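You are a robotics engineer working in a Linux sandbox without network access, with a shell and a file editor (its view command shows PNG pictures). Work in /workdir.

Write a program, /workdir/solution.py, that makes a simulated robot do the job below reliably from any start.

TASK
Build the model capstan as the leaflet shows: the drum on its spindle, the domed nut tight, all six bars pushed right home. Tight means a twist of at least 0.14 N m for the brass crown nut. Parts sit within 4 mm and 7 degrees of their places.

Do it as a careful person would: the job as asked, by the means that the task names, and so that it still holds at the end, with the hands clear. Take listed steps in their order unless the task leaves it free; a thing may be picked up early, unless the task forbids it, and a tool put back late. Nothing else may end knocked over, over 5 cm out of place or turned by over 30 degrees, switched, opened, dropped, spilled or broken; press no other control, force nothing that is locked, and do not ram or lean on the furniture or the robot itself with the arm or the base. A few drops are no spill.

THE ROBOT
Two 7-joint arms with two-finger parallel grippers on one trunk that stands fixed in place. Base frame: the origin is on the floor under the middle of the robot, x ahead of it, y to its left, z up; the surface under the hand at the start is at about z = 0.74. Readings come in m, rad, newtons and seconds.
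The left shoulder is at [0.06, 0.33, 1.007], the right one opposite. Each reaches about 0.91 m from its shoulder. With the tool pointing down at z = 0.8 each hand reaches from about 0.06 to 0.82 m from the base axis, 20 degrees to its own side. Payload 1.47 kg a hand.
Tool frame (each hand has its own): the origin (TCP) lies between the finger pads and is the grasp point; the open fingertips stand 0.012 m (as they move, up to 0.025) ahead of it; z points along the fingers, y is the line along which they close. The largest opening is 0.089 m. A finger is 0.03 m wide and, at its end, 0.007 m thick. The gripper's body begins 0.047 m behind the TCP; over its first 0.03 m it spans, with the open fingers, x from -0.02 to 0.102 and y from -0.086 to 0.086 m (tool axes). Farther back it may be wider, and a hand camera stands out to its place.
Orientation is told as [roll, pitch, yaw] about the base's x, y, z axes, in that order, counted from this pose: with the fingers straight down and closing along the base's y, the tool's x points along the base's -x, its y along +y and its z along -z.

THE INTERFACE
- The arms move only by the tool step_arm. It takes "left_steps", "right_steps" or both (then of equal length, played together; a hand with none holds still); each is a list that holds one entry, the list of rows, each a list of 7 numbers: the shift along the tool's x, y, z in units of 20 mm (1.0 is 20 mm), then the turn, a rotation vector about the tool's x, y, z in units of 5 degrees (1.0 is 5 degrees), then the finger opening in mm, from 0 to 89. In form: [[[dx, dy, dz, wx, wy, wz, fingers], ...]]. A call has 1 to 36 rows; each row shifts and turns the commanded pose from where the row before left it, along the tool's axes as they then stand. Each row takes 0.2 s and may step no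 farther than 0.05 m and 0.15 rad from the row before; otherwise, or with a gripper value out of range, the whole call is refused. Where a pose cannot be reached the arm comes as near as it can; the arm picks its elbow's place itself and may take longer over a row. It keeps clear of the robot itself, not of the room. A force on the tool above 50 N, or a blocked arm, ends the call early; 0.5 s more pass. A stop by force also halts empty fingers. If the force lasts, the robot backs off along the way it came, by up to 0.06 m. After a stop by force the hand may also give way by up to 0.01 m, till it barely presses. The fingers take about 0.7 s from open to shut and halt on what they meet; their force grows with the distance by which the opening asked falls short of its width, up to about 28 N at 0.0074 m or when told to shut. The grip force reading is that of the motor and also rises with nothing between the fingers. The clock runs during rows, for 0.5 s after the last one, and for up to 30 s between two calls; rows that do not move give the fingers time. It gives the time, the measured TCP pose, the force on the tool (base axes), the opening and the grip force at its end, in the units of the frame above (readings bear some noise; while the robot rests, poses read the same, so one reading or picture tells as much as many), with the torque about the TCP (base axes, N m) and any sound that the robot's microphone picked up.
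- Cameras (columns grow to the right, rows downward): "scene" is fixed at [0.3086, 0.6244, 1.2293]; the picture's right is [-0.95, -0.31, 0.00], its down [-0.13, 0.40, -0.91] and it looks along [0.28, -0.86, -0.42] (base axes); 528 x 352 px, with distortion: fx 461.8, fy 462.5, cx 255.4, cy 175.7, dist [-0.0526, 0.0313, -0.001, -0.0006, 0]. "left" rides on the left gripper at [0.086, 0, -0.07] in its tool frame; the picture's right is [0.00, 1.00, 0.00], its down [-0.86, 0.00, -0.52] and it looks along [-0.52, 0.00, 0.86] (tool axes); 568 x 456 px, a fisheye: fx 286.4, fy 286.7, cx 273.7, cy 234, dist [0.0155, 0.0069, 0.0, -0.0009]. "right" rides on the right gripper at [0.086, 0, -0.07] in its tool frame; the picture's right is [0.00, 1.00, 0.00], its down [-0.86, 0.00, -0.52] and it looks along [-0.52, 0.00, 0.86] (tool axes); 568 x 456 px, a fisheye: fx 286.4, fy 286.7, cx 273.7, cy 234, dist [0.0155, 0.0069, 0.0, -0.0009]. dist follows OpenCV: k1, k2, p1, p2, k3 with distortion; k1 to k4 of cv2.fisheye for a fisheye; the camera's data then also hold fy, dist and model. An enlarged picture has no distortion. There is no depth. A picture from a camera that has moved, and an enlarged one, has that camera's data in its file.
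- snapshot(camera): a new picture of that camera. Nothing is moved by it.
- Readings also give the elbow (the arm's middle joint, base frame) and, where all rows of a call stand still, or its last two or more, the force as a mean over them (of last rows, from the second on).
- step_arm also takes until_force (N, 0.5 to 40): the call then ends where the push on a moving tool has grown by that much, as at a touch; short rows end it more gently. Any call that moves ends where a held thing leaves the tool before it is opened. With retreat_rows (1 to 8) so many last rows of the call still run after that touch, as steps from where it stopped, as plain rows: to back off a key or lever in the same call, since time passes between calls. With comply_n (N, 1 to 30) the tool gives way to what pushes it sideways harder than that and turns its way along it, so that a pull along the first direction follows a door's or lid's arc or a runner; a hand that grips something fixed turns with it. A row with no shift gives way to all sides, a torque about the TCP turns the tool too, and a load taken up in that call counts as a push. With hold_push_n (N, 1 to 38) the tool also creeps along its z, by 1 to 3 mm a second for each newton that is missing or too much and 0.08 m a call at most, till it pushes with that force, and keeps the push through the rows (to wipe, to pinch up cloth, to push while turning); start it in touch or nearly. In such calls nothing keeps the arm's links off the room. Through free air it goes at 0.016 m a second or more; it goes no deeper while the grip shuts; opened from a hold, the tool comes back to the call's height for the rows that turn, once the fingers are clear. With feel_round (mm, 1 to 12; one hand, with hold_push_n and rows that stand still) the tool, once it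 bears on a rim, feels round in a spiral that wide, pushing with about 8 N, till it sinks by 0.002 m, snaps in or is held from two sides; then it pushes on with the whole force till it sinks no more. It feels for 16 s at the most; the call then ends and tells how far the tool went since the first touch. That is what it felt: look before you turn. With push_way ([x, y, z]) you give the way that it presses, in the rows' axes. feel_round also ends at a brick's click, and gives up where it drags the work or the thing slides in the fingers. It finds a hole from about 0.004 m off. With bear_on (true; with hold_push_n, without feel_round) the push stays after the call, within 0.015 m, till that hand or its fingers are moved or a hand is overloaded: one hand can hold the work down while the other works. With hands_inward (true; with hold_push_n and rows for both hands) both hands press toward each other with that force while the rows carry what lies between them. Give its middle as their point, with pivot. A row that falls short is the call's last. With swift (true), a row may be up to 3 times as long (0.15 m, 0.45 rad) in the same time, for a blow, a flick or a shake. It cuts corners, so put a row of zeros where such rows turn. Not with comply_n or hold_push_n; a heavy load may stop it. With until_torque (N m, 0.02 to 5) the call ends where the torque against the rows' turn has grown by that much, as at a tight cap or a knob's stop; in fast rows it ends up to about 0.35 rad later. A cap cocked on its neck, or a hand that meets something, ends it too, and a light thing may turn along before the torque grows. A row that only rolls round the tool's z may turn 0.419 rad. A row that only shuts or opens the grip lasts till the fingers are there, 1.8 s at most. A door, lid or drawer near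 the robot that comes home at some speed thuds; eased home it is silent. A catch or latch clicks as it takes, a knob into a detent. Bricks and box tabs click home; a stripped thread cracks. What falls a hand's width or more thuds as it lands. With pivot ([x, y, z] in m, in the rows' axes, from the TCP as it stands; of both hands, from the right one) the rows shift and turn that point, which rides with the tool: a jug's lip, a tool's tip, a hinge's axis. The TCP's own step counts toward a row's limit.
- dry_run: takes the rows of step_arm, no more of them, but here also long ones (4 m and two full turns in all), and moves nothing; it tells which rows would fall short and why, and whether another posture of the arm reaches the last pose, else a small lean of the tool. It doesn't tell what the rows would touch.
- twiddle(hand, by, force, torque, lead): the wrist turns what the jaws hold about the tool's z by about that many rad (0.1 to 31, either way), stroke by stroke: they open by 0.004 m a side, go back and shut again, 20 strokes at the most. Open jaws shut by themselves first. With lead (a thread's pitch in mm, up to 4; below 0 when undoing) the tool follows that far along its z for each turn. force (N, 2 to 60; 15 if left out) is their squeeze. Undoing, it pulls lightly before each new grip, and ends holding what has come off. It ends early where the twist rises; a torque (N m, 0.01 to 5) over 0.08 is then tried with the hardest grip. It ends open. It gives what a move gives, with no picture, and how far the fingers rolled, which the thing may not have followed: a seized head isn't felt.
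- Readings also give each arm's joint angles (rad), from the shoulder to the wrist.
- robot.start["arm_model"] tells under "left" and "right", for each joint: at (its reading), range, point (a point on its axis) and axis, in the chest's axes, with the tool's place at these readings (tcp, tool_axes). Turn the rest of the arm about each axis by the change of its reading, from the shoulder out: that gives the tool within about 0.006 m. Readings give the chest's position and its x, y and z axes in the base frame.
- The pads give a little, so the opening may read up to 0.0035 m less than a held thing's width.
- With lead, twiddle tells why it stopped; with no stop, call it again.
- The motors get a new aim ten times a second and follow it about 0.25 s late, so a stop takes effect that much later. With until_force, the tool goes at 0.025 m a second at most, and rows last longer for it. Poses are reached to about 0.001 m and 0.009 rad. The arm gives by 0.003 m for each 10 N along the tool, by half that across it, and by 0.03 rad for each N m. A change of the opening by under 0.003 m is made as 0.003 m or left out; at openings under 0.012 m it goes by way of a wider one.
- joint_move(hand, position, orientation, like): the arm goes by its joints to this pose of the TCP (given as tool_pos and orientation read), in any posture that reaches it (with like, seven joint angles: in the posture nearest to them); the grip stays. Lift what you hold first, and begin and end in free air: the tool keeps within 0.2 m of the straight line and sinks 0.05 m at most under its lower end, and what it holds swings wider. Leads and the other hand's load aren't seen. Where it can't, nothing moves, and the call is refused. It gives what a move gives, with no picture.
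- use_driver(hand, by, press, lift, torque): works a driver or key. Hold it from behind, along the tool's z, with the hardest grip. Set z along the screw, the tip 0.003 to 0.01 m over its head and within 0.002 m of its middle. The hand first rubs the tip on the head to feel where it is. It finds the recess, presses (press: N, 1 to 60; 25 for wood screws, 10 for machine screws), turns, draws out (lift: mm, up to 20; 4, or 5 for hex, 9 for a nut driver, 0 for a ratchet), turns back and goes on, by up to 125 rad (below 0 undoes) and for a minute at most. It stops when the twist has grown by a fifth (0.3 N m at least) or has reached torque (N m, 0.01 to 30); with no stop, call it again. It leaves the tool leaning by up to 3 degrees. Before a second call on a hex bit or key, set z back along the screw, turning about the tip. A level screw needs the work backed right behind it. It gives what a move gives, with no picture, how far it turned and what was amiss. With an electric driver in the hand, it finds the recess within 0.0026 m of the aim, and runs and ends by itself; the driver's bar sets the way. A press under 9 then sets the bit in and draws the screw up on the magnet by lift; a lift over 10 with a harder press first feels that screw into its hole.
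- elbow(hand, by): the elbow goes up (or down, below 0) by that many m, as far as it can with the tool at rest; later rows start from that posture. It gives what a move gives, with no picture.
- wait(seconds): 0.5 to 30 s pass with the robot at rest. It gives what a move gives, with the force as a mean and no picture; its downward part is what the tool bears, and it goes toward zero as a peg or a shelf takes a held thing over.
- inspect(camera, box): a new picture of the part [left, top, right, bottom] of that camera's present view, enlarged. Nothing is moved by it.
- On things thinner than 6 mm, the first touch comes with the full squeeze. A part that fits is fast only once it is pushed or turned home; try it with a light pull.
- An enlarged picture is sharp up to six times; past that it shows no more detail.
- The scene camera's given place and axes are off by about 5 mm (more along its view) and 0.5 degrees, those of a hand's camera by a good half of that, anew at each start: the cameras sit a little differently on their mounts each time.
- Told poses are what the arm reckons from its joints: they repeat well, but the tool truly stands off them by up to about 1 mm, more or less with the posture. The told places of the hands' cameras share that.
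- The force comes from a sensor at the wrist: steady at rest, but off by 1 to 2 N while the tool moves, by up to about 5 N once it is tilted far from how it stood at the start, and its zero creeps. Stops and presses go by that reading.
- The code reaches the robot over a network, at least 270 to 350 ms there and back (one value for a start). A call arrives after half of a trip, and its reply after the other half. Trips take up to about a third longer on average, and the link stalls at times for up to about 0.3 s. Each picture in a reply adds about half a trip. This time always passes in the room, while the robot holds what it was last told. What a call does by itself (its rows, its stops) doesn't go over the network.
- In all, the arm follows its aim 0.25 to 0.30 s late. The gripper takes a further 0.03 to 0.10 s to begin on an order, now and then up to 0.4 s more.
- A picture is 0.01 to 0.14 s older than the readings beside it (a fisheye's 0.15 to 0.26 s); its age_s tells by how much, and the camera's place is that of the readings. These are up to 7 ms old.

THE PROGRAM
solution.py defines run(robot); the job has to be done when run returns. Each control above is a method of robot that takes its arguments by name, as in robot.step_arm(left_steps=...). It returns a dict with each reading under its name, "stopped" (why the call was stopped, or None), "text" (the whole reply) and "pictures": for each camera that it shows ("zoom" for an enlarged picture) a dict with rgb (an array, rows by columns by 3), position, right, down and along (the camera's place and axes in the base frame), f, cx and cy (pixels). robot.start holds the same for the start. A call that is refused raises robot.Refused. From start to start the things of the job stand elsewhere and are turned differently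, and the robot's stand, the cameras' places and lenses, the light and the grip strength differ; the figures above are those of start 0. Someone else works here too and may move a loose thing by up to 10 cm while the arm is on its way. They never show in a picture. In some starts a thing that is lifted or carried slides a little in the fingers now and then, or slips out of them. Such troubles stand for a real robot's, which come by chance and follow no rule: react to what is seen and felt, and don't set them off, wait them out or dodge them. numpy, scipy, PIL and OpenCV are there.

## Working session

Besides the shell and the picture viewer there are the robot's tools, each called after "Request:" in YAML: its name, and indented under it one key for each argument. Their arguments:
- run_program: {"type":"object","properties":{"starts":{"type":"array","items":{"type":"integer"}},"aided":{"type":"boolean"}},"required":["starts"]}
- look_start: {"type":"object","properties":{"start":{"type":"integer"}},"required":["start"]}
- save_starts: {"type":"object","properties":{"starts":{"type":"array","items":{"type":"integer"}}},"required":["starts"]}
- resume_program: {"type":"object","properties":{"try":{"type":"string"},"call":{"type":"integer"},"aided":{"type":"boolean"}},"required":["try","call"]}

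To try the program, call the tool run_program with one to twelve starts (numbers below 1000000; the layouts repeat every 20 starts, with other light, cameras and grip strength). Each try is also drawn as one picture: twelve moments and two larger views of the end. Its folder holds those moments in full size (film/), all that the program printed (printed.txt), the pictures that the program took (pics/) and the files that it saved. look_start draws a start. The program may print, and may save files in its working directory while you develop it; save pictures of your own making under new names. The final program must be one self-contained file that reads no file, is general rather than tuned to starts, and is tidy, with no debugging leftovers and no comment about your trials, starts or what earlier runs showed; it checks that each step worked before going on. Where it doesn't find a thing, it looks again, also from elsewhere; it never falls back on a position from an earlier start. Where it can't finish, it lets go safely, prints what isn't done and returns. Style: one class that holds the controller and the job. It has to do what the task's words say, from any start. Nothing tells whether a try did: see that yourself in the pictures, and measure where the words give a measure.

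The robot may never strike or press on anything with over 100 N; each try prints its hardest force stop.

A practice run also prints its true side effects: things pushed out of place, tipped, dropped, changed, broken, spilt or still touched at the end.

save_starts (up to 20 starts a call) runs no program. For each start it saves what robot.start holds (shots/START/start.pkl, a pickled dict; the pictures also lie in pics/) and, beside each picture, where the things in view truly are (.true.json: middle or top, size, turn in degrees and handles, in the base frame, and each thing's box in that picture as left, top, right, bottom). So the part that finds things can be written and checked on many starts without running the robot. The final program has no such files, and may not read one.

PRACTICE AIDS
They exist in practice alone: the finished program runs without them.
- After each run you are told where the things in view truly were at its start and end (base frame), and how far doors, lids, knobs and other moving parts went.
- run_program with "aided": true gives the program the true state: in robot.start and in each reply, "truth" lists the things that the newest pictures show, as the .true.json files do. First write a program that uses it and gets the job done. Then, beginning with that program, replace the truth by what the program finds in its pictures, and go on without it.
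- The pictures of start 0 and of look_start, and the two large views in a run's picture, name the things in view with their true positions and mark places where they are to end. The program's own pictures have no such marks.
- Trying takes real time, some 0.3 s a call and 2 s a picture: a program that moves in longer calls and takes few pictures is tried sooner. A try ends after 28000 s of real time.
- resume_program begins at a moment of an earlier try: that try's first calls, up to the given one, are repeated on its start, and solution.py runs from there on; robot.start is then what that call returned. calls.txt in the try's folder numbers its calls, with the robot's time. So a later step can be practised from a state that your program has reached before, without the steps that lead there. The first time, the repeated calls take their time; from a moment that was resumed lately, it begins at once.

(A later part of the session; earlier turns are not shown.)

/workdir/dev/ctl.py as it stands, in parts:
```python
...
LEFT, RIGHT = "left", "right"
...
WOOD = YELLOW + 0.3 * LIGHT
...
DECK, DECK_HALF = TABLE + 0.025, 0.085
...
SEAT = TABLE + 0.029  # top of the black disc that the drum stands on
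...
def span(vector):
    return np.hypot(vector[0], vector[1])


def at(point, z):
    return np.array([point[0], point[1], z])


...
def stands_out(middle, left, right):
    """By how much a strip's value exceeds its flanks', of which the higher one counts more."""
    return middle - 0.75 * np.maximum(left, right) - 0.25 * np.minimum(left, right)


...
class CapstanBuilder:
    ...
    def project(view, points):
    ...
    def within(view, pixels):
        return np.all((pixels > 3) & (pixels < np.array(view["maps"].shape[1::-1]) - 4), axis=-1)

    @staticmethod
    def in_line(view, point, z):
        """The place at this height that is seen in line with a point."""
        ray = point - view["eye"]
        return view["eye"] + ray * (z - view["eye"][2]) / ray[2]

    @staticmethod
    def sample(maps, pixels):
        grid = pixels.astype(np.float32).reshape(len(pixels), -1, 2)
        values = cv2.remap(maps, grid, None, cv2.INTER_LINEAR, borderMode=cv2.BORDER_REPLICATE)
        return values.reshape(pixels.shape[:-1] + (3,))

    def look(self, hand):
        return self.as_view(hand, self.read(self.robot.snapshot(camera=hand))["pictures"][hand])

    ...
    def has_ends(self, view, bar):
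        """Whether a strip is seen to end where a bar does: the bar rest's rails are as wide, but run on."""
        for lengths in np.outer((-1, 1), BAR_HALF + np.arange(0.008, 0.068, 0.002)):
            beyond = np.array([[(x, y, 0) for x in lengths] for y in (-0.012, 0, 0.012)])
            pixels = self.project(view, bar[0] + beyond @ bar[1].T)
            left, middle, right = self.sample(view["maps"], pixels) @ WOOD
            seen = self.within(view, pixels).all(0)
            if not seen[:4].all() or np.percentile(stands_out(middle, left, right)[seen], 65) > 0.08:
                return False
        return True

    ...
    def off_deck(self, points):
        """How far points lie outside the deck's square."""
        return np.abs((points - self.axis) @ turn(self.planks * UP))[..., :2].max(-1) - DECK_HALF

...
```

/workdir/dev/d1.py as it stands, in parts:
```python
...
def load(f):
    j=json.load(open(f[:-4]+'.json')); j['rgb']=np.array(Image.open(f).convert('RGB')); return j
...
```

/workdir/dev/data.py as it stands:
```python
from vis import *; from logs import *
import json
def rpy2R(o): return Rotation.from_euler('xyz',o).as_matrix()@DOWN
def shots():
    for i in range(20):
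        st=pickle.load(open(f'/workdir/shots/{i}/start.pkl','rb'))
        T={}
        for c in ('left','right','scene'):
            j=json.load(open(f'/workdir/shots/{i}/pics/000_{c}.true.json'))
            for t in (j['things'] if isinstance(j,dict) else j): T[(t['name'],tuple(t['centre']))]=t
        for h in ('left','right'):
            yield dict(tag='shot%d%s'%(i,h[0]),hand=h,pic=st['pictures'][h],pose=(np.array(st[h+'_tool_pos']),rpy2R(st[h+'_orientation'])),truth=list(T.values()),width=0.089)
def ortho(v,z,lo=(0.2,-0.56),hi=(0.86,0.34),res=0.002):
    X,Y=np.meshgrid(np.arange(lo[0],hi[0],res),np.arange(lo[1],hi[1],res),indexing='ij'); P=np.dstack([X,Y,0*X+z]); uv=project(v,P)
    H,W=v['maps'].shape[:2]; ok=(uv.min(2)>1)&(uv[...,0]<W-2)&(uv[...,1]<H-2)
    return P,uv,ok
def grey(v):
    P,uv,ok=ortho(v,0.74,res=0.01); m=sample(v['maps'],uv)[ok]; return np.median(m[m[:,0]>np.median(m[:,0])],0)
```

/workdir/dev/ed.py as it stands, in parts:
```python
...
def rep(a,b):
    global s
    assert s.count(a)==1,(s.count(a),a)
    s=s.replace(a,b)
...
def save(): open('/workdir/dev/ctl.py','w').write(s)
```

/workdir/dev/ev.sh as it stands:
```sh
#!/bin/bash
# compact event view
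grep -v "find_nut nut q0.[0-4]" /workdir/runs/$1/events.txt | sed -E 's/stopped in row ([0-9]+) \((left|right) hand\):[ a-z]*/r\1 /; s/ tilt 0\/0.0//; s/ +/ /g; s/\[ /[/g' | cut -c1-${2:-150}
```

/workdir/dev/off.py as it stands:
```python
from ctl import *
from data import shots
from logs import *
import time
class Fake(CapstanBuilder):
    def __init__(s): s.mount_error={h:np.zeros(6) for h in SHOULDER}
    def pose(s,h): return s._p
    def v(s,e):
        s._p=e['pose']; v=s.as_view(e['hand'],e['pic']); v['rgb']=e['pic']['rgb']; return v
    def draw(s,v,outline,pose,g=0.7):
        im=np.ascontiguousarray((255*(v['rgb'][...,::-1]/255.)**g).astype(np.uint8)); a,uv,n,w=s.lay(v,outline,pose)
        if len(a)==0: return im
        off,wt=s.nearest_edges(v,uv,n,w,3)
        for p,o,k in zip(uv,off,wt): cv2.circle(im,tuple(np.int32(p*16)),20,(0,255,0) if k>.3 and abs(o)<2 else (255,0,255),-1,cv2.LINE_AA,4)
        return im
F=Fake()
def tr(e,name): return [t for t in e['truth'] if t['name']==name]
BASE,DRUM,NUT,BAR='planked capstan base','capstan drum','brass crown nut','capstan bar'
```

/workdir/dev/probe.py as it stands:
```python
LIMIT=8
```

```bash
cd /workdir; dev/ev.sh 076_start333 170 | head -70; cat dev/show.py; ls runs/076_start333 runs/076_start333/pics | head -60
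```

```text
 480.6 #3 find_base capstan q0.64 [0.6904 -0.0129 0.7658] err [-1. 3. 3.2] 
 480.6 #6 find_drum capstan q0.66 [0.6902 -0.0127 0.766 ] err [-0.9 3.1 3. ] 
 495.1 #7 sight_base capstan q0.58 [0.6921 -0.0178 0.769 ] err [2. -1.9 -0. ] 
 495.1 #7 sight_base capstan q0.79 [0.6921 -0.0188 0.7719] err [3. -1.8 -2.9] 
 506.8 #10 calibrate capstan q0.77 [0.6909 -0.0168 0.769 ] err [0.3 -1.2 0. ] [-2. 1. 2.7 -0.6 -0.9 0. ]
 511.4 #11 sight_base capstan q0.77 [0.691 -0.0167 0.7691] err [0.8 -0.9 -0.1] 
 511.4 #12 nut_height dome q0.61 [0.691 -0.0167 0.846 ] err [0.8 -1. -0. ] 
 514.8 straddle [0.691 -0.017 0.873] swing 1.20 room -6.1
 536.0 > mount_nut fingers rolled: 0.017 / strokes: 2 / stopped: the twist at the wrist rose to the torque asked for [0.6908, -0.0172, 0.8719] [0.0, -0.1, 0.2]
 541.8 #13 sight_base capstan q0.77 [0.6909 -0.0167 0.769 ] err [0.8 -0.8 -0. ] 
 541.8 #14 nut_height dome q0.59 [0.6909 -0.0167 0.8459] err [0.8 -0.8 0.1] 
 546.1 #15 sight_base top q1.00 [0.6914 -0.0167 0.7692] err [1.4 -0.8 0.2] 
 546.1 #16 survey_bars bar_end q0.51 [0.6921 -0.0835 0.8298] err [-9.9 -17.4 -69.7] tilt 10/3.0 
 546.1 BARS J 0.117 planks 15 
 553.4 #18 close_up bar q0.90 [0.6185 -0.1969 0.7578] err [1.7 -1.8 -0.8] tilt 0/0.1 
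 553.4 #19 ENDS False 28:-0.00 30:0.08
 553.4 PROBLEM what looked like a bar is none ['mount_bars', 'fetch_bar'] [0.6198, -0.1962, 0.8207] [0.0, 0.0, 1.417] [0.185, 0.522, 0.058, 1.77, -0.038, 0.852, 1.984] ta
 562.1 #20 sight_base top q1.00 [0.6914 -0.0168 0.7692] err [1.4 -0.7 0.2] 
 562.1 #21 survey_bars bar_end q0.51 [0.6919 -0.0838 0.8298] err [-10. -16.9 -69.7] tilt 10/3.0 
 562.1 BARS J 0.072 planks 15 
 575.2 #24 close_up bar q0.89 [0.7439 -0.2094 0.7578] err [1.3 -1.1 -0.8] tilt 0/0.2 
 575.2 #25 ENDS True 29:-0.02 30:0.01
 575.2 straddle [0.744 -0.209 0.773] swing 1.25 room 76.7
 591.5 #26 sight_base capstan q0.77 [0.6915 -0.0173 0.7691] err [1.7 -1. -0.1] 
 591.5 socket q1.37 err -0.3
 595.2 #27 sight_held bar q0.63 [0.6968 -0.1417 0.838 ] err [4.8 -0.5 -5. ] tilt 0/3.2 
 595.2 held [3.1 0.1 10.3] slid [2.5 0.1 -4.5] [-0. 3.2 0.2]
 604.6 > touch r12 [0.6955, -0.0874, 0.8447] [0.5, -0.3, 0.2]
 610.2 #28 sight_base capstan q0.78 [0.6918 -0.0178 0.7691] err [2.2 -1.2 -0.1] 
 610.2 socket q1.37 err -1.2
 613.8 #29 sight_held bar q0.62 [0.6997 -0.1399 0.8332] err [3.7 -0.5 -4.5] tilt 3/0.5 
 613.8 held [2.3 0.5 10.8] slid [-0.8 0.4 0.6] [-0. -0.7 -0.3]
 623.3 > touch r11 [0.6969, -0.0905, 0.8454] [0.0, -0.1, 0.4]
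 628.9 #30 sight_base capstan q0.78 [0.692 -0.0178 0.769 ] err [2.3 -1.4 0. ] 
 628.9 socket q1.38 err -0.6
 632.5 #31 sight_held bar q0.76 [0.7164 -0.1357 0.8298] err [1.7 -0.1 -0.9] tilt 3/2.4 
 632.5 held [1.1 0.5 14.3] slid [-1.2 -0. 3.5] [-0. -2.6 -0.1]
 642.8 > touch r16 [0.6963, -0.0827, 0.8472] [0.3, -1.2, -0.3]
 652.3 > touch r3 [0.6466, -0.0664, 0.8474] [-0.8, 0.2, 0.1]
 652.3 pushed 0.3
 661.4 #32 sight_base top q0.99 [0.6919 -0.0174 0.7693] err [2.2 -0.9 0.3] 
 661.4 #33 survey_bars bar_end q0.83 [0.6472 -0.0663 0.8298] err [0.8 -0.9 0.5] tilt 3/3.0 
 661.4 BARS 21:0.3/0.0 J -0.127 planks 15 derr -2.4 perr -0.2
 668.2 #35 close_up bar q0.90 [0.6185 -0.1969 0.7582] err [1.7 -1.7 -1.2] tilt 0/0.1 
 668.2 #36 ENDS False 27:-0.01 30:0.11
 668.2 PROBLEM what looked like a bar is none ['mount_bars', 'fetch_bar'] [0.6196, -0.195, 0.8202] [0.002, 0.002, 1.415] [0.422, 0.532, -0.213, 1.766, 0.14, 0.86, 1.873] 
 676.9 #37 sight_base top q0.97 [0.6919 -0.0173 0.7693] err [2.1 -0.9 0.4] 
 676.9 #38 survey_bars bar_end q0.83 [0.6472 -0.0663 0.8298] err [0.8 -0.8 0.5] tilt 3/3.0 
 676.9 BARS 21:0.3/0.0 J -0.155 planks 15 derr -2.4 perr -0.2
 684.1 #40 close_up bar q0.88 [0.6181 -0.197 0.7582] err [1.8 -1.4 -1.2] tilt 0/0.1 
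 684.1 #41 ENDS False 27:-0.00 30:0.11
 684.1 PROBLEM what looked like a bar is none ['mount_bars', 'fetch_bar'] [0.6187, -0.195, 0.822] [0.002, 0.002, 1.412] [0.445, 0.531, -0.239, 1.77, 0.157, 0.862, 1.866] 
 693.2 UNWOUND right [0.457, 0.421, -0.258, 1.695, 0.12, 1.042, 1.888]
 698.2 #42 sight_base top q1.00 [0.6922 -0.0174 0.7692] err [2.3 -1.2 0.5] 
 698.2 #43 survey_bars bar_end q0.83 [0.6475 -0.0664 0.8298] err [1. -1.1 0.5] tilt 3/3.0 
 698.2 BARS 21:0.3/0.0 J 0.152 planks 15 derr -2.4 perr -0.2
 709.9 #45 close_up bar q0.83 [0.6182 -0.1981 0.7628] err [2.8 -1.6 -5.8] tilt 0/0.1 
 709.9 #46 ENDS False 30:-0.01 30:0.10
 709.9 PROBLEM what looked like a bar is none ['mount_bars', 'fetch_bar'] [0.6182, -0.2014, 0.8272] [0.002, -0.002, 1.415] [0.246, 0.501, -0.023, 1.78, 0.017, 0.862, 1.94
 718.5 UNWOUND right [0.251, 0.405, -0.03, 1.703, 0.016, 1.035, 1.943]
 723.6 #47 sight_base top q1.00 [0.692 -0.0171 0.7692] err [1.9 -1.1 0.3] 
 723.6 #48 survey_bars bar_end q0.83 [0.6474 -0.0661 0.8298] err [0.7 -1.1 0.4] tilt 3/3.0 
 723.6 BARS 21:0.2/0.0 J 0.054 planks 15 derr -2.3 perr -0.2
 735.8 #50 close_up bar q0.92 [0.7857 -0.2138 0.7577] err [1.6 -2. -0.5] 
 735.8 #51 ENDS True 29:0.00 30:0.01
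 735.8 straddle [0.784 -0.214 0.773] swing 1.31 room 55.9
 752.6 #52 sight_base capstan q0.74 [0.6923 -0.0178 0.7689] err [2.3 -1.7 0.1] 
 752.6 socket q0.73 err -0.8
 756.7 #53 sight_held bar q0.76 [0.732 -0.1318 0.8331] err [1.1 -0.7 -0.1] tilt 0/0.5 
 756.7 held [-0.8 0.6 14.8] slid [-0.4 0.6 -0. ] [-0. -0.4 -0.1]
import sys
from off import *
# python show.py RUN cols scale n n n ... ; n+ draws fits
log=loadlog(sys.argv[1]); cols=int(sys.argv[2]); sc=float(sys.argv[3]); ims=[];lab=[]
for t in sys.argv[4:]:
    e=log[int(t.rstrip('+'))]
    if t.endswith('+') and e['fits']:
        F.mount_error[e['hand']]=e['error']; v=F.v(e); name,g,p,q,_=max(e['fits'],key=lambda f:f[3])
        ims.append(F.draw(v,getattr(F,name),p)); lab.append('%s %s q%.2f'%(t,e['tag'],q))
    else:
        ims.append(bgr(e['pic']['rgb'])); lab.append(t+' '+e['tag'])
mont(ims,'/workdir/dev/a.png',cols,sc,lab)
runs/076_start333:
calls.txt
events.txt
film
film.png
log.pkl
pics
printed.txt
solution.py

runs/076_start333/pics:
211_left.json
211_left.png
212_right.json
212_right.png
216_left.json
216_left.png
217_zoom.json
217_zoom.png
218_zoom.json
218_zoom.png
219_left.json
219_left.png
220_zoom.json
220_zoom.png
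223_zoom.json
223_zoom.png
225_zoom.json
225_zoom.png
227_zoom.json
227_zoom.png
230_zoom.json
230_zoom.png
232_zoom.json
232_zoom.png
233_zoom.json
233_zoom.png
246_zoom.json
246_zoom.png
247_zoom.json
247_zoom.png
249_zoom.json
249_zoom.png
250_zoom.json
250_zoom.png
251_right.json
251_right.png
253_zoom.json
253_zoom.png
254_right.json
254_right.png
257_zoom.json
257_zoom.png
258_zoom.json
258_zoom.png
259_right.json
259_right.png
262_right.json
262_right.png
264_zoom.json
```

```bash
cd /workdir; dev/ev.sh 076_start333 150 | grep -E "ENDS|close_up|PROBLEM" | cut -c1-130 | head -80; cd dev; python show.py 076_start333 2 1.3 19 36 25 46
```

```text
 553.4 #18 close_up bar q0.90 [0.6185 -0.1969 0.7578] err [1.7 -1.8 -0.8] tilt 0/0.1 
 553.4 #19 ENDS False 28:-0.00 30:0.08
 553.4 PROBLEM what looked like a bar is none ['mount_bars', 'fetch_bar'] [0.6198, -0.1962, 0.8207] [0.0, 0.0, 1.417] [0.185, 0.52
 575.2 #24 close_up bar q0.89 [0.7439 -0.2094 0.7578] err [1.3 -1.1 -0.8] tilt 0/0.2 
 575.2 #25 ENDS True 29:-0.02 30:0.01
 668.2 #35 close_up bar q0.90 [0.6185 -0.1969 0.7582] err [1.7 -1.7 -1.2] tilt 0/0.1 
 668.2 #36 ENDS False 27:-0.01 30:0.11
 668.2 PROBLEM what looked like a bar is none ['mount_bars', 'fetch_bar'] [0.6196, -0.195, 0.8202] [0.002, 0.002, 1.415] [0.422, 0
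 684.1 #40 close_up bar q0.88 [0.6181 -0.197 0.7582] err [1.8 -1.4 -1.2] tilt 0/0.1 
 684.1 #41 ENDS False 27:-0.00 30:0.11
 684.1 PROBLEM what looked like a bar is none ['mount_bars', 'fetch_bar'] [0.6187, -0.195, 0.822] [0.002, 0.002, 1.412] [0.445, 0.
 709.9 #45 close_up bar q0.83 [0.6182 -0.1981 0.7628] err [2.8 -1.6 -5.8] tilt 0/0.1 
 709.9 #46 ENDS False 30:-0.01 30:0.10
 709.9 PROBLEM what looked like a bar is none ['mount_bars', 'fetch_bar'] [0.6182, -0.2014, 0.8272] [0.002, -0.002, 1.415] [0.246,
 735.8 #50 close_up bar q0.92 [0.7857 -0.2138 0.7577] err [1.6 -2. -0.5] 
 735.8 #51 ENDS True 29:0.00 30:0.01
 828.8 #61 close_up bar q0.90 [0.6184 -0.197 0.7583] err [1.8 -1.7 -1.3] tilt 0/0.1 
 828.8 #62 ENDS False 28:-0.01 30:0.11
 828.8 PROBLEM what looked like a bar is none ['mount_bars', 'fetch_bar'] [0.619, -0.1956, 0.8213] [0.002, 0.002, 1.419] [0.48, 0.
 844.5 #66 close_up bar q0.91 [0.6185 -0.1969 0.7584] err [1.7 -1.8 -1.4] tilt 0/0.1 
 844.5 #67 ENDS False 28:-0.01 30:0.12
 844.5 PROBLEM what looked like a bar is none ['mount_bars', 'fetch_bar'] [0.619, -0.1963, 0.8213] [0.0, 0.004, 1.41] [0.492, 0.53
 870.3 #71 close_up bar q0.86 [0.6603 -0.2012 0.7578] err [2. -1.5 -0.8] tilt 0/0.2 
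 870.3 #72 ENDS True 30:0.01 30:-0.00
 925.7 #78 close_up bar q0.91 [0.6187 -0.197 0.7581] err [1.7 -2. -1.1] tilt 0/0.1 
 925.7 #79 ENDS False 27:-0.01 30:0.11
 925.7 PROBLEM what looked like a bar is none ['mount_bars', 'fetch_bar'] [0.619, -0.1954, 0.8211] [0.004, 0.0, 1.413] [0.44, 0.53
 941.3 #83 close_up bar q0.87 [0.6183 -0.1968 0.7581] err [1.6 -1.5 -1.1] tilt 0/0.1 
 941.3 #84 ENDS False 28:-0.01 30:0.11
 941.3 PROBLEM what looked like a bar is none ['mount_bars', 'fetch_bar'] [0.6187, -0.1961, 0.8201] [-0.002, 0.004, 1.415] [0.461,
```

View /workdir/dev/a.png

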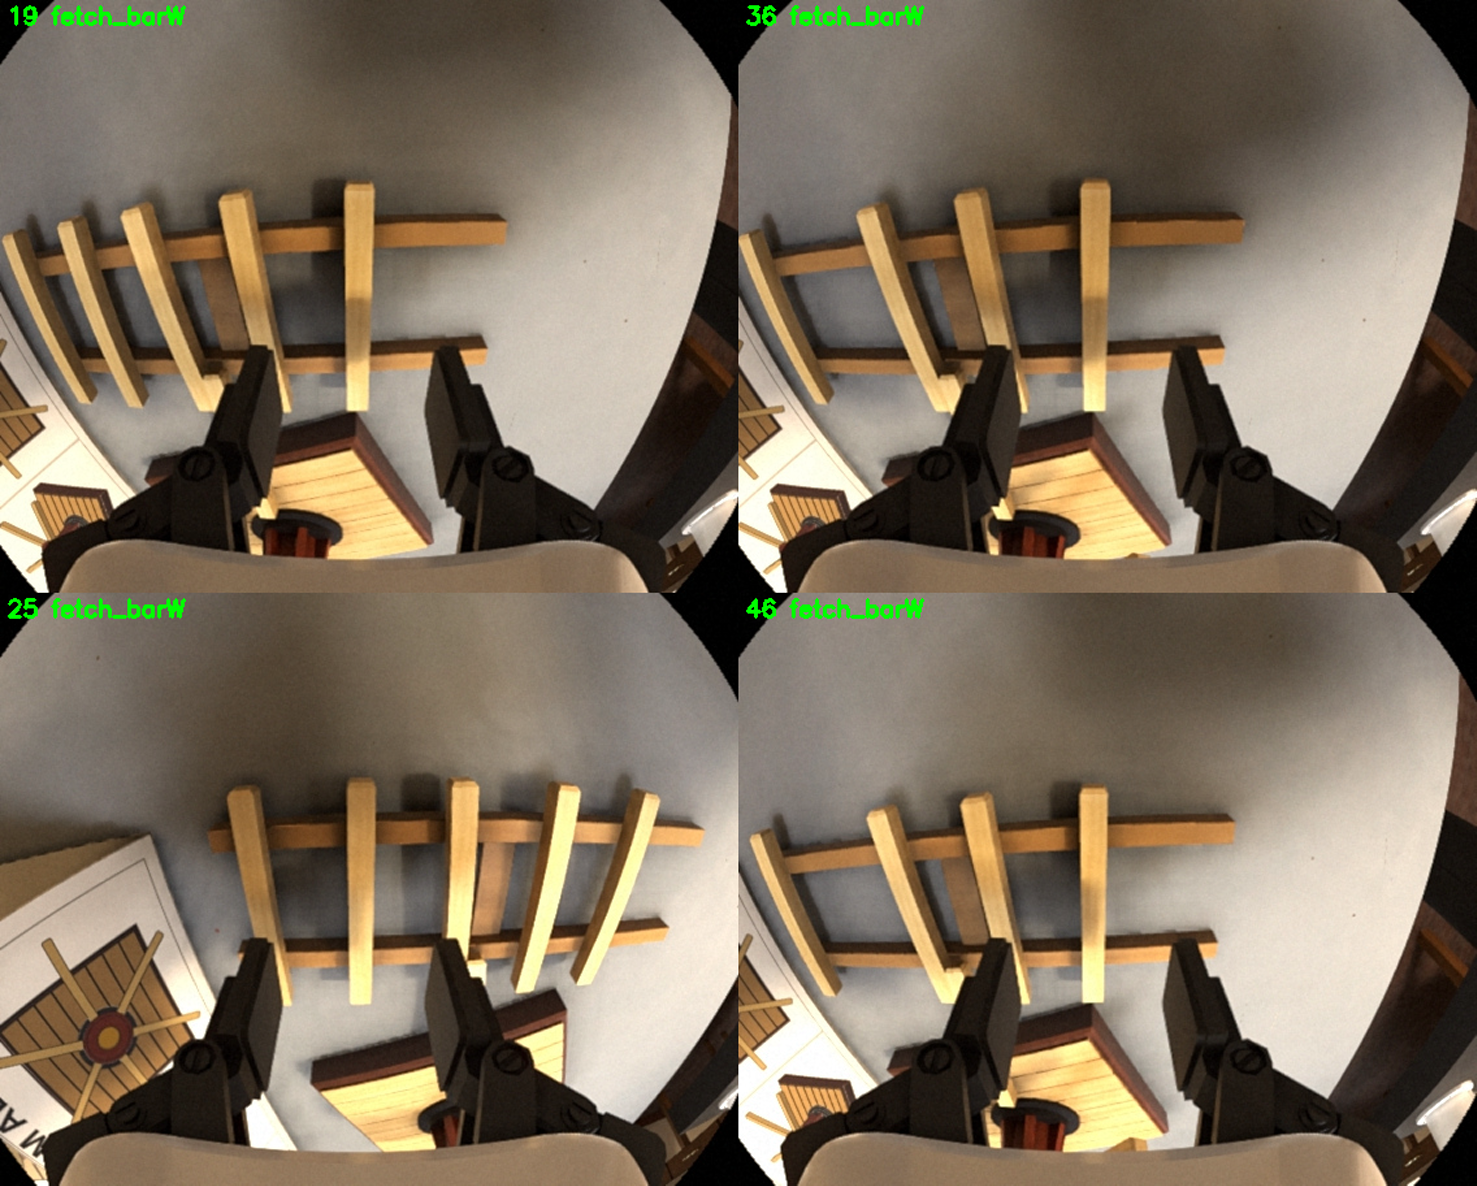

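```bash
cd /workdir; dev/ev.sh 072_start1013 170 | grep -E -B3 -A3 "PROBLEM" | cut -c1-170; cat dev/fb3.py; echo ------; cat dev/fb5.py; echo -----; cat dev/fb4.py; echo ----; cat dev/off.py; echo; cat dev/wrap.py
```

```text
import pickle,numpy as np,collections
R=pickle.load(open('fb2.pkl','rb'))
def runon(c,mode,pct,N=30,need=7):
    worst=-1;unk=False
    for (l,m,r),seen in c['prof']:
        s=seen[:N]
        if not s[:need].all(): unk=True; continue
        side={'max':np.maximum(l,r),'mean':(l+r)/2,'mix':.75*np.maximum(l,r)+.25*np.minimum(l,r)}[mode]
        worst=max(worst,np.percentile((m-side)[:N][s],pct))
    return worst,unk
def ev(name,score):
    n=collections.Counter()
    for r in R:
        cs=[(score(c),c['true']) for c in r['c']]; cs=[x for x in cs if x[0] is not None]
        k='none' if not cs else 'true' if max(cs)[1] else 'FALSE'
        n[k,r['nloose']==1]+=1; n['fp']+=sum(not t for _,t in cs); n['tp']+=sum(t for _,t in cs)
    print('%-34s'%name,'last: true %d none %d FALSE %d | rest: true %d none %d FALSE %d | tp %d fp %d'%(*[n[k,b] for b in (True,False) for k in ('true','none','FALSE')],n['tp'],n['fp']))
def rule(mode='max',pct=65,thr=.06,most=10,N=30,q=.76,unkpen=None,need=7):
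    def f(c):
        w,u=runon(c,mode,pct,N,need)
        if c['k']>=most or c['q']<=q or w>thr or (u and unkpen is None): return None
        return c['q']-(unkpen if u else 0)
    return f
if __name__=='__main__':
    ev('now',rule())
    ev('most16',rule(most=16)); ev('most20',rule(most=20))
    for mode in ('max','mix','mean'):
        for pct,thr in ((65,.06),(50,.06),(65,.1),(80,.1),(50,.03)):
            ev('%s %d %.2f'%(mode,pct,thr),rule(mode,pct,thr,16))
    for need in (1,3,5): ev('need %d'%need,rule(most=16,need=need))
    ev('unk',rule(most=16,unkpen=.15)); ev('N50',rule(most=16,N=50)); ev('q.8',rule(most=16,q=.8)); ev('q.85',rule(most=16,q=.85))
    T=[c for r in R for c in r['c'] if c['true']]; Fa=[c for r in R for c in r['c'] if not c['true']]
    print(len(T),len(Fa),np.percentile([c['q'] for c in T],[1,5,25,50]),np.percentile([c['k'] for c in T],[50,90,99,100]))
    print('last bar spotted at all',sum(any(c['true'] for c in r['c']) for r in R if r['nloose']==1))
------
from off import *
import pickle,sys,multiprocessing as mp
cv2.setNumThreads(1)
D=[d for d in pickle.load(open('fb.pkl','rb')) if d['nloose' if 0 else 'loose'] and len(d['loose'])<=2]
VAR=[(0,1,.3),(0,.7,.3),(0.5,1,.3),(0.5,.7,.3),(1,1,.3),(1,.7,.3),(0.5,.7,.5)]
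def score(v,rw,mix,lw):
    z=TABLE+.017; light,red,yellow=F.from_above(v,z)
    wood=np.clip(yellow-rw*red.clip(0),-0.05,0.4)+lw*np.clip(light,-0.6,0.3)
    side=int(np.hypot(*wood.shape)); best,yaw=np.zeros_like(wood),np.zeros_like(wood)
    for degrees in range(0,180,5):
        warp=cv2.getRotationMatrix2D((wood.shape[1]/2,wood.shape[0]/2),degrees,1); warp[:,2]+=(side-np.array(wood.shape[::-1]))/2
        piece=cv2.blur(cv2.warpAffine(wood,warp,(side,side)),(13,3)); a,b=np.roll(piece,6,0),np.roll(piece,-6,0)
        ridge=piece-mix*np.maximum(a,b)-(1-mix)*np.minimum(a,b)
        parts=[np.roll(ridge,s,1) for s in (-20,-7,7,20)]
        beyond=np.maximum(np.roll(ridge,35,1),np.roll(ridge,-35,1)).clip(0)
        s=cv2.warpAffine((np.mean(parts,0)+np.min(parts,0)-beyond)/2,warp,wood.shape[::-1],flags=cv2.INTER_LINEAR|cv2.WARP_INVERSE_MAP)
        yaw[s>best]=np.radians(90-degrees); best=np.maximum(best,s)
    return best,yaw
def one(d):
    e=dict(d['e']); e['pic']=dict(e['pic']); e['pic']['rgb']=cv2.imdecode(e['pic']['rgb'],1); F.mount_error['right']=e['error']; v=F.v(e); out=[]
    bars=[]
    for t in d['loose']:
        P=np.array(t['centre'])+np.outer(np.linspace(-.06,.06,7),heading(np.radians(t['yaw']))); px=F.project(v,P); rays=(P-v['eye'])@v['tool'][1]
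        if F.within(v,px).all() and (rays[:,2]>-.45*rays[:,0]).all() and F.sample(v['maps'],px[:,None])[1:-1,0,2].min()>np.median(v['maps'][...,2])-.05: bars.append(t)
    if not bars: return []
    res=[[] for _ in bars]
    for var in VAR:
        best,yaw=score(v,*var)
        for sp in (.03,.02):
            cells=F.peaks(best,0.02,sp,30)
            for t,r in zip(bars,res):
                k=[(i,best[c]) for i,c in enumerate(cells) if span(MAP[c]-t['centre'])<.016 and abs(wrap(yaw[c]-np.radians(t['yaw']),np.pi))<.16]
                r.append(k[0] if k else (99,0))
    return res
if __name__=='__main__':
    with mp.Pool(2) as P: R=np.array(sum(P.map(one,D,4),[]))
    print(R.shape); pickle.dump(R,open('fb5.pkl','wb'))
    for i,(var,sp) in enumerate([(a,b) for a in VAR for b in (.03,.02)]):
        k,s=R[:,i].T; print(var,sp,'top5 %d top10 %d top16 %d any %d | >.1&10 %d >.06&14 %d'%((k<5).sum(),(k<10).sum(),(k<16).sum(),(k<99).sum(),((k<10)&(s>.1)).sum(),((k<14)&(s>.06)).sum()),np.percentile(s[k<99],[2,10,50]).round(2))
-----
from fb3 import *
from off import *
D=pickle.load(open('fb.pkl','rb')); n=collections.Counter(); ims=[]; lab=[]
for d,r in zip(D,R):
    if r['nloose']!=1: continue
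    lk=[i for i,l in enumerate(LOOKOUTS[RIGHT]) if span(r['tool']-at(l,1))<.01]; lk=lk[0] if lk else -1
    t=[c for c in r['c'] if c['true']]
    why='unspotted' if not t else 'rank' if t[0]['k']>=10 else 'share' if t[0]['q']<=.76 else 'edge' if runon(t[0],'max',65)[1] else 'runs on' if not t[0]['ends'] else 'ok'
    b=d['loose'][0]; onrest=abs(b['centre'][2]-.757)<.0015
    n[lk,onrest,why]+=1
    if lk>=0 and why!='ok' and onrest:
        e=dict(d['e']); e['pic']=dict(e['pic']); e['pic']['rgb']=cv2.imdecode(e['pic']['rgb'],1); F.mount_error['right']=e['error']; v=F.v(e)
        u=F.project(v,np.array(b['centre'])).astype(int); im=cv2.copyMakeBorder(bgr(e['pic']['rgb']),80,80,80,80,0)[max(0,u[1]):max(0,u[1])+160,max(0,u[0]):max(0,u[0])+160]
        if im.shape[:2]==(160,160): ims.append(im); lab.append('%s %d %s'%(d['run'][:3]+'/'+d['run'][9:],lk,why))
for k in sorted(n): print(k,n[k])
print(len(ims)); mont(ims[:24],'a.png',6,1.6,lab[:24])
----
from ctl import *
from data import shots
from logs import *
import time
class Fake(CapstanBuilder):
    def __init__(s): s.mount_error={h:np.zeros(6) for h in SHOULDER}
    def pose(s,h): return s._p
    def v(s,e):
        s._p=e['pose']; v=s.as_view(e['hand'],e['pic']); v['rgb']=e['pic']['rgb']; return v
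    def draw(s,v,outline,pose,g=0.7):
        im=np.ascontiguousarray((255*(v['rgb'][...,::-1]/255.)**g).astype(np.uint8)); a,uv,n,w=s.lay(v,outline,pose)
        if len(a)==0: return im
        off,wt=s.nearest_edges(v,uv,n,w,3)
        for p,o,k in zip(uv,off,wt): cv2.circle(im,tuple(np.int32(p*16)),20,(0,255,0) if k>.3 and abs(o)<2 else (255,0,255),-1,cv2.LINE_AA,4)
        return im
F=Fake()
def tr(e,name): return [t for t in e['truth'] if t['name']==name]
BASE,DRUM,NUT,BAR='planked capstan base','capstan drum','brass crown nut','capstan bar'



# ------------------------------------------------------------------ development logging
import pickle, sys, time, traceback
NAMES = {'capstan_outline': ('planked capstan base', SEAT), 'disc_outline': ('planked capstan base', SEAT),
         'drum_outline': ('capstan drum', -0.038), 'nut_outline': ('brass crown nut', -0.008),
         'dome_outline': ('brass crown nut', -0.008), 'top_outline': ('capstan drum', SEAT), 'fallen_outline': ('capstan drum', 0), 'bar_outline': ('capstan bar', 0), 'bar_end_outline': ('capstan bar', 0)}
LIMIT = 4
class Logged(CapstanBuilder):
    def __init__(s, robot):
        s.log = []; s.events = []; s.T = None; s.depth = 0
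        for h in SHOULDER:
            if h not in robot.start.get('pictures', {}): robot.start.setdefault('pictures', {})[h] = robot.snapshot(camera=h)['pictures'][h]
        super().__init__(robot)
    def ev(s, *a):
        s.events.append('%6.1f ' % s.now['clock'] + ' '.join(str(x) for x in a))
    def read(s, r):
        super().read(r)
        if 'truth' in r and r.get('pictures'): s.T = r['truth']
        odd = [l for l in r['text'].split('\n') if not l.startswith(('clock', 'left_', 'right_', 'chest')) and 'joints allow' not in l and not r.get('pictures')]
        if odd:
            h = 'right' if 'right' in r['text'].split('clock')[0] or 'left' not in ' '.join(odd) else 'left'
            s.ev('>', sys._getframe(2).f_code.co_name, ' / '.join(l.replace('the force on the tool changed by as much as was asked; the commanded pose now', '')[:110].split('  l')[0] for l in odd), s.now[h + '_tool_pos'], s.now[h + '_force'])
        return r
    def as_view(s, hand, pic):
        v = super().as_view(hand, pic); p = dict(pic); p['rgb'] = cv2.imencode('.jpg', pic['rgb'], [1, 97, cv2.IMWRITE_JPEG_SAMPLING_FACTOR, cv2.IMWRITE_JPEG_SAMPLING_FACTOR_444])[1]
        v['n'] = len(s.log)
        s.log.append(dict(tag=sys._getframe(2).f_code.co_name + ('W' if 'dist' in pic else ''), hand=hand, pic=p, pose=s.pose(hand), width=s.now[hand + '_width'],
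                          joints=s.now[hand + '_joint angles'], elbow=s.now[hand + '_elbow'], truth=s.T, clock=s.now['clock'], error=s.mount_error[hand].copy(), fits=[]))
        return v
    def fit(s, views, outline, pose, spread, *a):
        p, q, e = super().fit(views, outline, pose, spread, *a); name = 'bar_outline' if isinstance(outline, tuple) and len(outline) > 1 else (outline[0] if isinstance(outline, tuple) else outline).__name__; who = sys._getframe(1).f_code.co_name; who = sys._getframe(2).f_code.co_name if who == 'fit_tilted' else who; err = ''
        if s.T and name in NAMES:
            ts = [t for t in s.T if t['name'] == NAMES[name][0]]; z = NAMES[name][1]
            if ts:
                t = min(ts, key=lambda t: np.linalg.norm(t['centre'] - p[0])); c = np.array(t['centre']); c = at(c, z) if z > 0 else c + z * UP
                if name == 'fallen_outline': c = c - 0.038 * p[1][:, 2]
                err = 'err %s tilt %s/%.1f' % ((views[0]['tool'][1].T @ (p[0] - c) * 1000).round(1), t['tilt'], np.degrees(np.arccos(min(1, abs(p[1][2, 2])))))
        s.log[views[-1]['n']]['fits'].append((name, pose, p, q, spread))
        if who != 'find_bar' and (who != '<listcomp>' and who != 'fit_fallen_nut' or q > 0.5) and (name != 'fallen_outline' or q > 0.5 or who != 'find_drum') and (who != 'survey_bars' or 0.3 < q < 0.9):
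            s.ev('#%d' % views[-1]['n'], who, name[:-8], 'q%.2f' % q, p[0].round(4), err, (e * 1000).round(1) if len(a) > 1 else '')
        return p, q, e
    def straddle(s, hand, pose, opening):
        s.ev('straddle', pose[0].round(3), 'swing %.2f' % s.swing(hand, pose), 'room %.1f' % (1000 * s.room(pose, opening))); super().straddle(hand, pose, opening)
    def shine(s, view, nut):
        x = super().shine(view, nut)
        if view['fisheye'] is None: s.ev('shine %.2f' % x)
        return x
    def socket_angle(s, view, axis):
        a, q = super().socket_angle(view, axis); t = [t for t in s.T or [] if t['name'] == 'capstan drum']
        s.ev('socket q%.2f' % q, 'err %.1f' % np.degrees(wrap(a - np.radians(t[0]['yaw']), SIXTH)) if t else ''); return a, q
    def survey_bars(s):
        b = super().survey_bars(); o = s.outward(RIGHT, s.axis)
        s.ev('BARS', ' '.join('%d:%.1f/%.1f' % (round(np.degrees(wrap(a - o))), r * 1000, l * 1000) for a, r, l in b), 'J', s.now['right_joint angles'][2], 'planks %.0f' % np.degrees(s.planks), ('derr %.1f perr %.1f' % (np.degrees(wrap(b[0][0] - np.radians(s.tr('capstan drum')['yaw']), SIXTH)), np.degrees(wrap(s.planks - np.radians(s.tr('planked capstan base')['yaw']), np.pi)))) if b and s.T else ''); return b
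    def unwind(s, hand, **k):
        j = s.now[hand + '_joint angles']; r = super().unwind(hand, **k)
        if r: s.ev('UNWOUND', hand, j)
        return r
    def tr(s, n): return [t for t in s.T if t['name'] == n][0]
    def push_home(s, a):
        p = s.pose(RIGHT)[0]; super().push_home(a); s.ev('pushed %.1f' % (np.linalg.norm(s.pose(RIGHT)[0] - p) * 1000))
    def sight_held(s, hand, *a):
        old = s.in_hand[hand]; super().sight_held(hand, *a); new = s.in_hand[hand]
        s.ev('held', (new[0] * 1000).round(1), 'slid', ((new[0] - old[0]) * 1000).round(1), np.degrees(turn_between(old[1], new[1])).round(1))
    def recover(s, hand):
        s.ev('PROBLEM', sys.exc_info()[1], [f.name for f in traceback.extract_tb(sys.exc_info()[2])][1:], s.now[hand + '_tool_pos'], s.now[hand + '_orientation'], s.now[hand + '_joint angles'], s.now['text'][:300].split('clock')[0]); super().recover(hand)
        s.depth += 1
        if s.depth >= LIMIT: raise KeyboardInterrupt
def run(robot):
    j = Logged(robot)
    try: j.build()
    except KeyboardInterrupt: print('dev limit')
    finally:
        pickle.dump(j.log, open('log.pkl', 'wb')); open('events.txt', 'w').write('\n'.join(j.events) + '\n')
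def _has_ends(s, view, bar):
    r = CapstanBuilder.has_ends(s, view, bar)
    if sys._getframe(1).f_code.co_name == 'fetch_bar':
        w = []
        for lengths in np.outer((-1, 1), BAR_HALF + np.arange(0.008, 0.068, 0.002)):
            px = s.project(view, bar[0] + np.array([[(x, y, 0) for x in lengths] for y in (-0.012, 0, 0.012)]) @ bar[1].T)
            l, m, rr = s.sample(view['maps'], px) @ WOOD; seen = s.within(view, px).all(0)
            w.append('%d:%.2f' % (seen.sum(), np.percentile(stands_out(m, l, rr)[seen], 65) if seen.any() else 9))
        s.ev('#%d' % view['n'], 'ENDS', r, *w)
    return r
Logged.has_ends = _has_endsgrep: /workdir/runs/072_start1013/events.txt: No such file or directory
```

```bash
cd /workdir; ls runs/072_start1013 runs/072_start1013/pics | head -30; cat runs/072_start1013/printed.txt; diff dev/ctl_071.py dev/ctl.py; cat dev/fb.py; echo ----; cat dev/fb2.py; cat dev/logs.py; nproc; free -g; df -h /workdir | tail -1
```

```text
runs/072_start1013:
calls.txt
film
film.png
pics
printed.txt
solution.py

runs/072_start1013/pics:
000_left.json
000_left.png
000_right.json
000_right.png
000_scene.json
000_scene.png
004_left.json
004_left.png
005_zoom.json
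005_zoom.png
006_zoom.json
006_zoom.png
007_left.json
007_left.png
008_zoom.json
008_zoom.png
009_zoom.json
009_zoom.png
012_zoom.json
012_zoom.png
014_zoom.json
six bars home: what looked like a bar is none
six bars home: what looked like a bar is none
the capstan is built
116a117,121
> def stands_out(middle, left, right):
>     """By how much a strip's value exceeds its flanks', of which the higher one counts more."""
>     return middle - 0.75 * np.maximum(left, right) - 0.25 * np.minimum(left, right)
> 
> 
155a161
>         self.inserted = 0  # how many times a bar went into a socket
501,502c507,508
<         light, _, yellow = self.from_above(view, z)
<         wood = np.clip(yellow, -0.05, 0.4) + 0.3 * np.clip(light, -0.6, 0.3)
---
>         light, red, yellow = self.from_above(view, z)
>         wood = np.clip(yellow - 0.7 * red.clip(0), -0.05, 0.4) + 0.4 * np.clip(light, -0.6, 0.3)
509c515
<             ridge = piece - np.maximum(np.roll(piece, 6, 0), np.roll(piece, -6, 0))
---
>             ridge = stands_out(piece, np.roll(piece, 6, 0), np.roll(piece, -6, 0))
538c544
<             if not seen[:7].all() or np.percentile((middle - np.maximum(left, right))[seen], 65) > 0.06:
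---
>             if not seen[:4].all() or np.percentile(stands_out(middle, left, right)[seen], 65) > 0.08:
689c695
<             if share > 0.48 and abs(axes[:, 1] @ (place - self.axis)) < 0.004:
---
>             if share > 0.38 and abs(axes[:, 1] @ (place - self.axis)) < 0.004:
690a697,698
>         seen.sort(key=lambda bar: -bar[3])  # a poor fit is a bar in glare, or else a fallen one lying under a socket
>         seen = [bar for rank, bar in enumerate(seen) if rank < self.inserted or bar[3] > 0.75]
1047c1055
<         pull = (REACH - 0.002 - span(self.axis - SHOULDER[RIGHT])) * heading(self.outward(RIGHT, self.axis))
---
>         pull = (REACH - span(self.axis - SHOULDER[RIGHT])) * heading(self.outward(RIGHT, self.axis))
1229c1237
<         if share < 0.6 or share < 0.85 and not self.has_ends(self.look(RIGHT), bar):
---
>         if share < 0.6 or not self.has_ends(self.look(RIGHT), bar):
1267a1276
>                 self.inserted += 1
from off import *
import glob,sys,pickle
# dataset: wide right-hand pictures taken by find() while bars were being fetched, with the true loose bars
D=[]
for f in sorted(glob.glob('/workdir/runs/0[5-7]*/log.pkl')):
    try: L=pickle.load(open(f,'rb'))
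    except Exception: continue
    axis=None
    for i,e in enumerate(L):
        if e['truth'] and tr(e,BASE): axis=at(tr(e,BASE)[0]['centre'],SEAT)
        if e['tag']=='findW' and e['hand']=='right' and e['truth'] and any(x[0]=='bar_outline' for x in e['fits']):
            loose=[t for t in tr(e,BAR) if t['centre'][2]<0.8]
            D.append(dict(run=f.split('/')[-2],n=i,e={k:e[k] for k in ('pic','pose','hand','error')},loose=loose,axis=axis,rest=tr(e,'bar rest')))
print(len(D),sum(len(d['loose'])==1 for d in D),sum(len(d['loose'])==0 for d in D))
pickle.dump(D,open('fb.pkl','wb'))
----
from off import *
import pickle,sys,multiprocessing as mp
cv2.setNumThreads(1)
D=pickle.load(open('fb.pkl','rb'))
F.peaks=lambda s,l,sp,m,P=CapstanBuilder.peaks: P(s,l,sp,20)
def one(d):
    e=dict(d['e']); e['pic']=dict(e['pic']); e['pic']['rgb']=cv2.imdecode(e['pic']['rgb'],1)
    F.mount_error['right']=e['error']; v=F.v(e); out=[]
    for k,g in enumerate(F.spot_bars(v)):
        if span(F.in_line(v,g[0],SOCKET)-d['axis'])>BAR_HOME+0.03:
            p,q,_=F.fit([v],F.bar_outline,g,LYING)
            if q>0.65 and TABLE<p[0][2]<DECK+0.012:
                true=any(span(p[0]-t['centre'])<0.015 and abs(wrap(bearing(p[1][:,0])-np.radians(t['yaw']),np.pi))<0.2 for t in d['loose'])
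                prof=[]
                for lengths in np.outer((-1,1),BAR_HALF+np.arange(0.008,0.108,0.002)):
                    b=np.array([[(x,y,0) for x in lengths] for y in (-0.012,0,0.012)]); px=F.project(v,p[0]+b@p[1].T)
                    prof.append((F.sample(v['maps'],px)@WOOD,F.within(v,px).all(0)))
                b=np.array([[(x,y,0) for x in np.linspace(-.045,.045,30)] for y in (-0.012,0,0.012)]); own=F.sample(v['maps'],F.project(v,p[0]+b@p[1].T))
                out.append(dict(k=k,q=q,true=true,prof=prof,own=own,p=p,ends=F.has_ends(v,p)))
    return dict(run=d['run'],n=d['n'],c=out,nloose=len(d['loose']),tool=e['pose'][0])
if __name__=='__main__':
    with mp.Pool(2) as P: R=P.map(one,D,8)
    pickle.dump(R,open('fb2.pkl','wb'))
import pickle,cv2,numpy as np,sys
sys.path.insert(0,'/workdir/dev')
from mont import mont
def loadlog(run):
    log=pickle.load(open('/workdir/runs/'+run+'/log.pkl','rb'))
    for e in log:
        if e['pic']['rgb'].ndim<3: e['pic']['rgb']=cv2.imdecode(e['pic']['rgb'],1)
    return log
def bgr(im): return np.ascontiguousarray(im[...,::-1])
if __name__=='__main__':
    log=loadlog(sys.argv[1]); cols=int(sys.argv[2]); sc=float(sys.argv[3]); ims=[];lab=[]
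    for t in sys.argv[4:]:
        n,_,k=t.partition(':'); e=[e for e in log if e['tag']==n][int(k or 0)]
        ims.append(bgr(e['pic']['rgb'])); lab.append(t)
    mont(ims,'/workdir/dev/a.png',cols,sc,lab)
2
               total        used        free      shared  buff/cache   available
Mem:               3           0           3           0           0           3
Swap:              0           0           0
/dev/vda        252G   11G   71G  13% /
```

```bash
cd /workdir; grep -H "close_up bar" runs/*/events.txt | python3 -c "
import sys,re
import numpy as np
T=[];Fa=[]
for l in sys.stdin:
    m=re.search(r'runs/(\S+)/events.txt:\s*(\S+) #(\d+) close_up bar q(\S+) (\[.*?\]) err \[(.*?)\]',l)
    if not m: continue
    e=np.array(m[6].split(),float); q=float(m[4])
    (T if np.hypot(*e[:2])<15 else Fa).append((q,m[1],m[3],m[5],e))
print(len(T),len(Fa),np.percentile([t[0] for t in T],[1,5,10,25,50]))
for f in sorted(Fa,key=lambda f:-f[0])[:25]: print(f)
"; grep -H ENDS runs/*/events.txt | awk '{print $4,$5,$6,$7}' | grep -c True;  grep -H ENDS runs/*/events.txt | grep False | grep -v 076_ | cut -c1-100
```

```text
655 3 [0.6254 0.78   0.82   0.87   0.9   ]
(0.86, '064_start317', '94', '[ 0.529  -0.3635  0.7486]', array([76. , -5.6,  8.7]))
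(0.76, '073_start1013', '84', '[ 0.6094 -0.2263  0.7519]', array([-47.5,  30.9,   5.2]))
(0.74, '069_start329', '157', '[ 0.6101 -0.2838  0.7517]', array([-80. ,  40.5,   0.7]))
50
```

```bash
cd /workdir/dev; cat ed.py; python - <<'E'
from ed import *
rep('''        """The place at this height that is seen in line with a point."""
        ray = point - view["eye"]
        return view["eye"] + ray * (z - view["eye"][2]) / ray[2]
''','''        """The places at this height that are seen in line with these points."""
        rays = points - view["eye"]
        return view["eye"] + rays * (z - view["eye"][2]) / rays[..., 2:]
''')
rep('def in_line(view, point, z):','def in_line(view, points, z):')
rep('''            beyond = np.array([[(x, y, 0) for x in lengths] for y in (-0.012, 0, 0.012)])
            pixels = self.project(view, bar[0] + beyond @ bar[1].T)
            left, middle, right = self.sample(view["maps"], pixels) @ WOOD
            seen = self.within(view, pixels).all(0)
            if not seen[:4].all() or np.percentile(stands_out(middle, left, right)[seen], 65) > 0.08:
                return False
''','''            beyond = bar[0] + np.array([[(x, y, 0) for x in lengths] for y in (-0.012, 0, 0.012)]) @ bar[1].T
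            pixels = self.project(view, beyond)
            left, middle, right = self.sample(view["maps"], pixels) @ WOOD
            strip = stands_out(middle, left, right) * (self.off_deck(self.in_line(view, beyond[1], DECK)) > 0)
            seen = self.within(view, pixels).all(0)
            if not seen[:4].all() or np.percentile(strip[seen], 65) > 0.08:
                return False
''')
rep('''        if share < 0.6 or not self.has_ends(self.look(RIGHT), bar):
            raise''','''        plain = share > 0.85 and self.mishaps > 1  # two bars that lie in line look like a rail, too
        if share < 0.6 or not (plain or self.has_ends(self.look(RIGHT), bar)):
            raise''')
save()
E
cat > fb6.py <<'E'
from off import *
import glob
# close-up wide pictures: the end test on true bars and on points along the rails
n=0;bad=[]
for f in sorted(glob.glob('/workdir/runs/0[6-7]*/log.pkl')):
    try: L=pickle.load(open(f,'rb'))
    except Exception: continue
    base=None
    for i,e in enumerate(L):
        if e['truth'] and tr(e,BASE): base=tr(e,BASE)[0]
        if e['tag']=='fetch_barW' and base:
            fits=[x for x in L[i-1]['fits'] if x[0]=='bar_outline']
            if not fits: continue
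            p,q=max(fits,key=lambda x:x[3])[2:4]
            e['pic']['rgb']=cv2.imdecode(e['pic']['rgb'],1); F.mount_error['right']=e['error']; v=F.v(e)
            F.axis=at(base['centre'],SEAT); F.planks=np.radians(base['yaw'])
            true=any(span(p[0]-t['centre'])<0.015 for t in tr(e,BAR)); r=F.has_ends(v,p); n+=1
            if r!=true or not true: print(f.split('/')[-2],i,'true',true,'ends',r,'q%.2f'%q)
print(n)
E
python fb6.py
```

```text
s=open('/workdir/dev/ctl.py').read()
def rep(a,b):
    global s
    assert s.count(a)==1,(s.count(a),a)
    s=s.replace(a,b)
def cut(a,b,new):
    global s
    i=s.index(a); j=s.index(b,i); s=s[:i]+new+s[j:]
def save(): open('/workdir/dev/ctl.py','w').write(s)
073_start1013 85 true False ends False q0.76
71
```

```bash
cd /workdir; echo "LIMIT=10" > dev/probe.py; cat dev/mk.sh; dev/mk.sh dev/probe.py; tail -3 solution.py
```

```text
#!/bin/bash
cd /workdir; cat dev/ctl.py dev/wrap.py $1 > solution.py; python -m pyflakes dev/ctl.py 2>/dev/null; python -c "import solution"
    return r
Logged.has_ends = _has_ends
LIMIT=10
```

Request:
resume_program:
  try: "074_start333"
  call: 176
  aided: true

```text
start 333: the program ran to its end; ended at 1368 s after 379 calls; force stops 0; side effects: none; picture: runs/077_start333/film.png
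truly, at the start (base frame, m): planked capstan base middle [0.704, -0.005, 0.798], turned -164.0 degrees; capstan drum middle [0.643, 0.183, 0.778], turned -135.0 degrees; capstan bar middle [0.575, -0.191, 0.757], turned -94.0 degrees; capstan bar middle [0.617, -0.195, 0.757], turned -99.0 degrees; capstan bar middle [0.659, -0.199, 0.757], turned -95.0 degrees; capstan bar middle [0.701, -0.204, 0.757], turned -93.0 degrees; capstan bar middle [0.743, -0.208, 0.757], turned -98.0 degrees; capstan bar middle [0.784, -0.212, 0.757], turned -96.0 degrees; brass crown nut middle [0.493, -0.099, 0.748], turned -130.0 degrees; safety goggles middle [0.25, -0.65, 0.987], turned -180.0 degrees; orange funnel middle [0.608, 0.31, 0.761], turned -90.0 degrees
truly, at the end (base frame, m): planked capstan base middle [0.692, -0.016, 0.798], turned -165.0 degrees; capstan drum middle [0.692, -0.016, 0.807], turned -74.0 degrees; capstan bar middle [0.694, -0.119, 0.766], turned -92.0 degrees; capstan bar middle [0.757, -0.03, 0.83], turned -11.0 degrees; capstan bar middle [0.673, 0.049, 0.83], turned 106.0 degrees; capstan bar middle [0.646, -0.064, 0.83], turned -133.0 degrees; capstan bar middle [0.736, 0.034, 0.83], turned 49.0 degrees; capstan bar middle [0.628, 0.001, 0.83], turned 165.0 degrees; brass crown nut middle [0.692, -0.016, 0.854], turned -146.0 degrees; bar rest middle [0.68, -0.201, 0.746], turned -96.0 degrees; towing winch middle [0.541, 0.385, 0.753], turned -96.0 degrees; green tugboat deck middle [0.511, 0.612, 0.754], turned -90.0 degrees; ballast bar middle [0.603, 0.385, 0.748], turned -93.0 degrees; orange funnel middle [0.608, 0.31, 0.761], turned -90.0 degrees; ballast bar middle [0.653, 0.385, 0.748], turned -87.0 degrees; brass thumb nut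 middle [0.673, 0.31, 0.748], turned 90.0 degrees
six bars home: the right hand did not get where it was sent
letting go: the right hand did not get where it was sent
six bars home: what looked like a bar is none
six bars home: what looked like a bar is none
six bars home: the fingers met something on their way in
letting go: the right hand did not get where it was sent
six bars home: what looked like a bar is none
six bars home: what looked like a bar is none
six bars home: what looked like a bar is none
six bars home: what looked like a bar is none
six bars home: what looked like a bar is none
six bars home: what looked like a bar is none
dev limit
```

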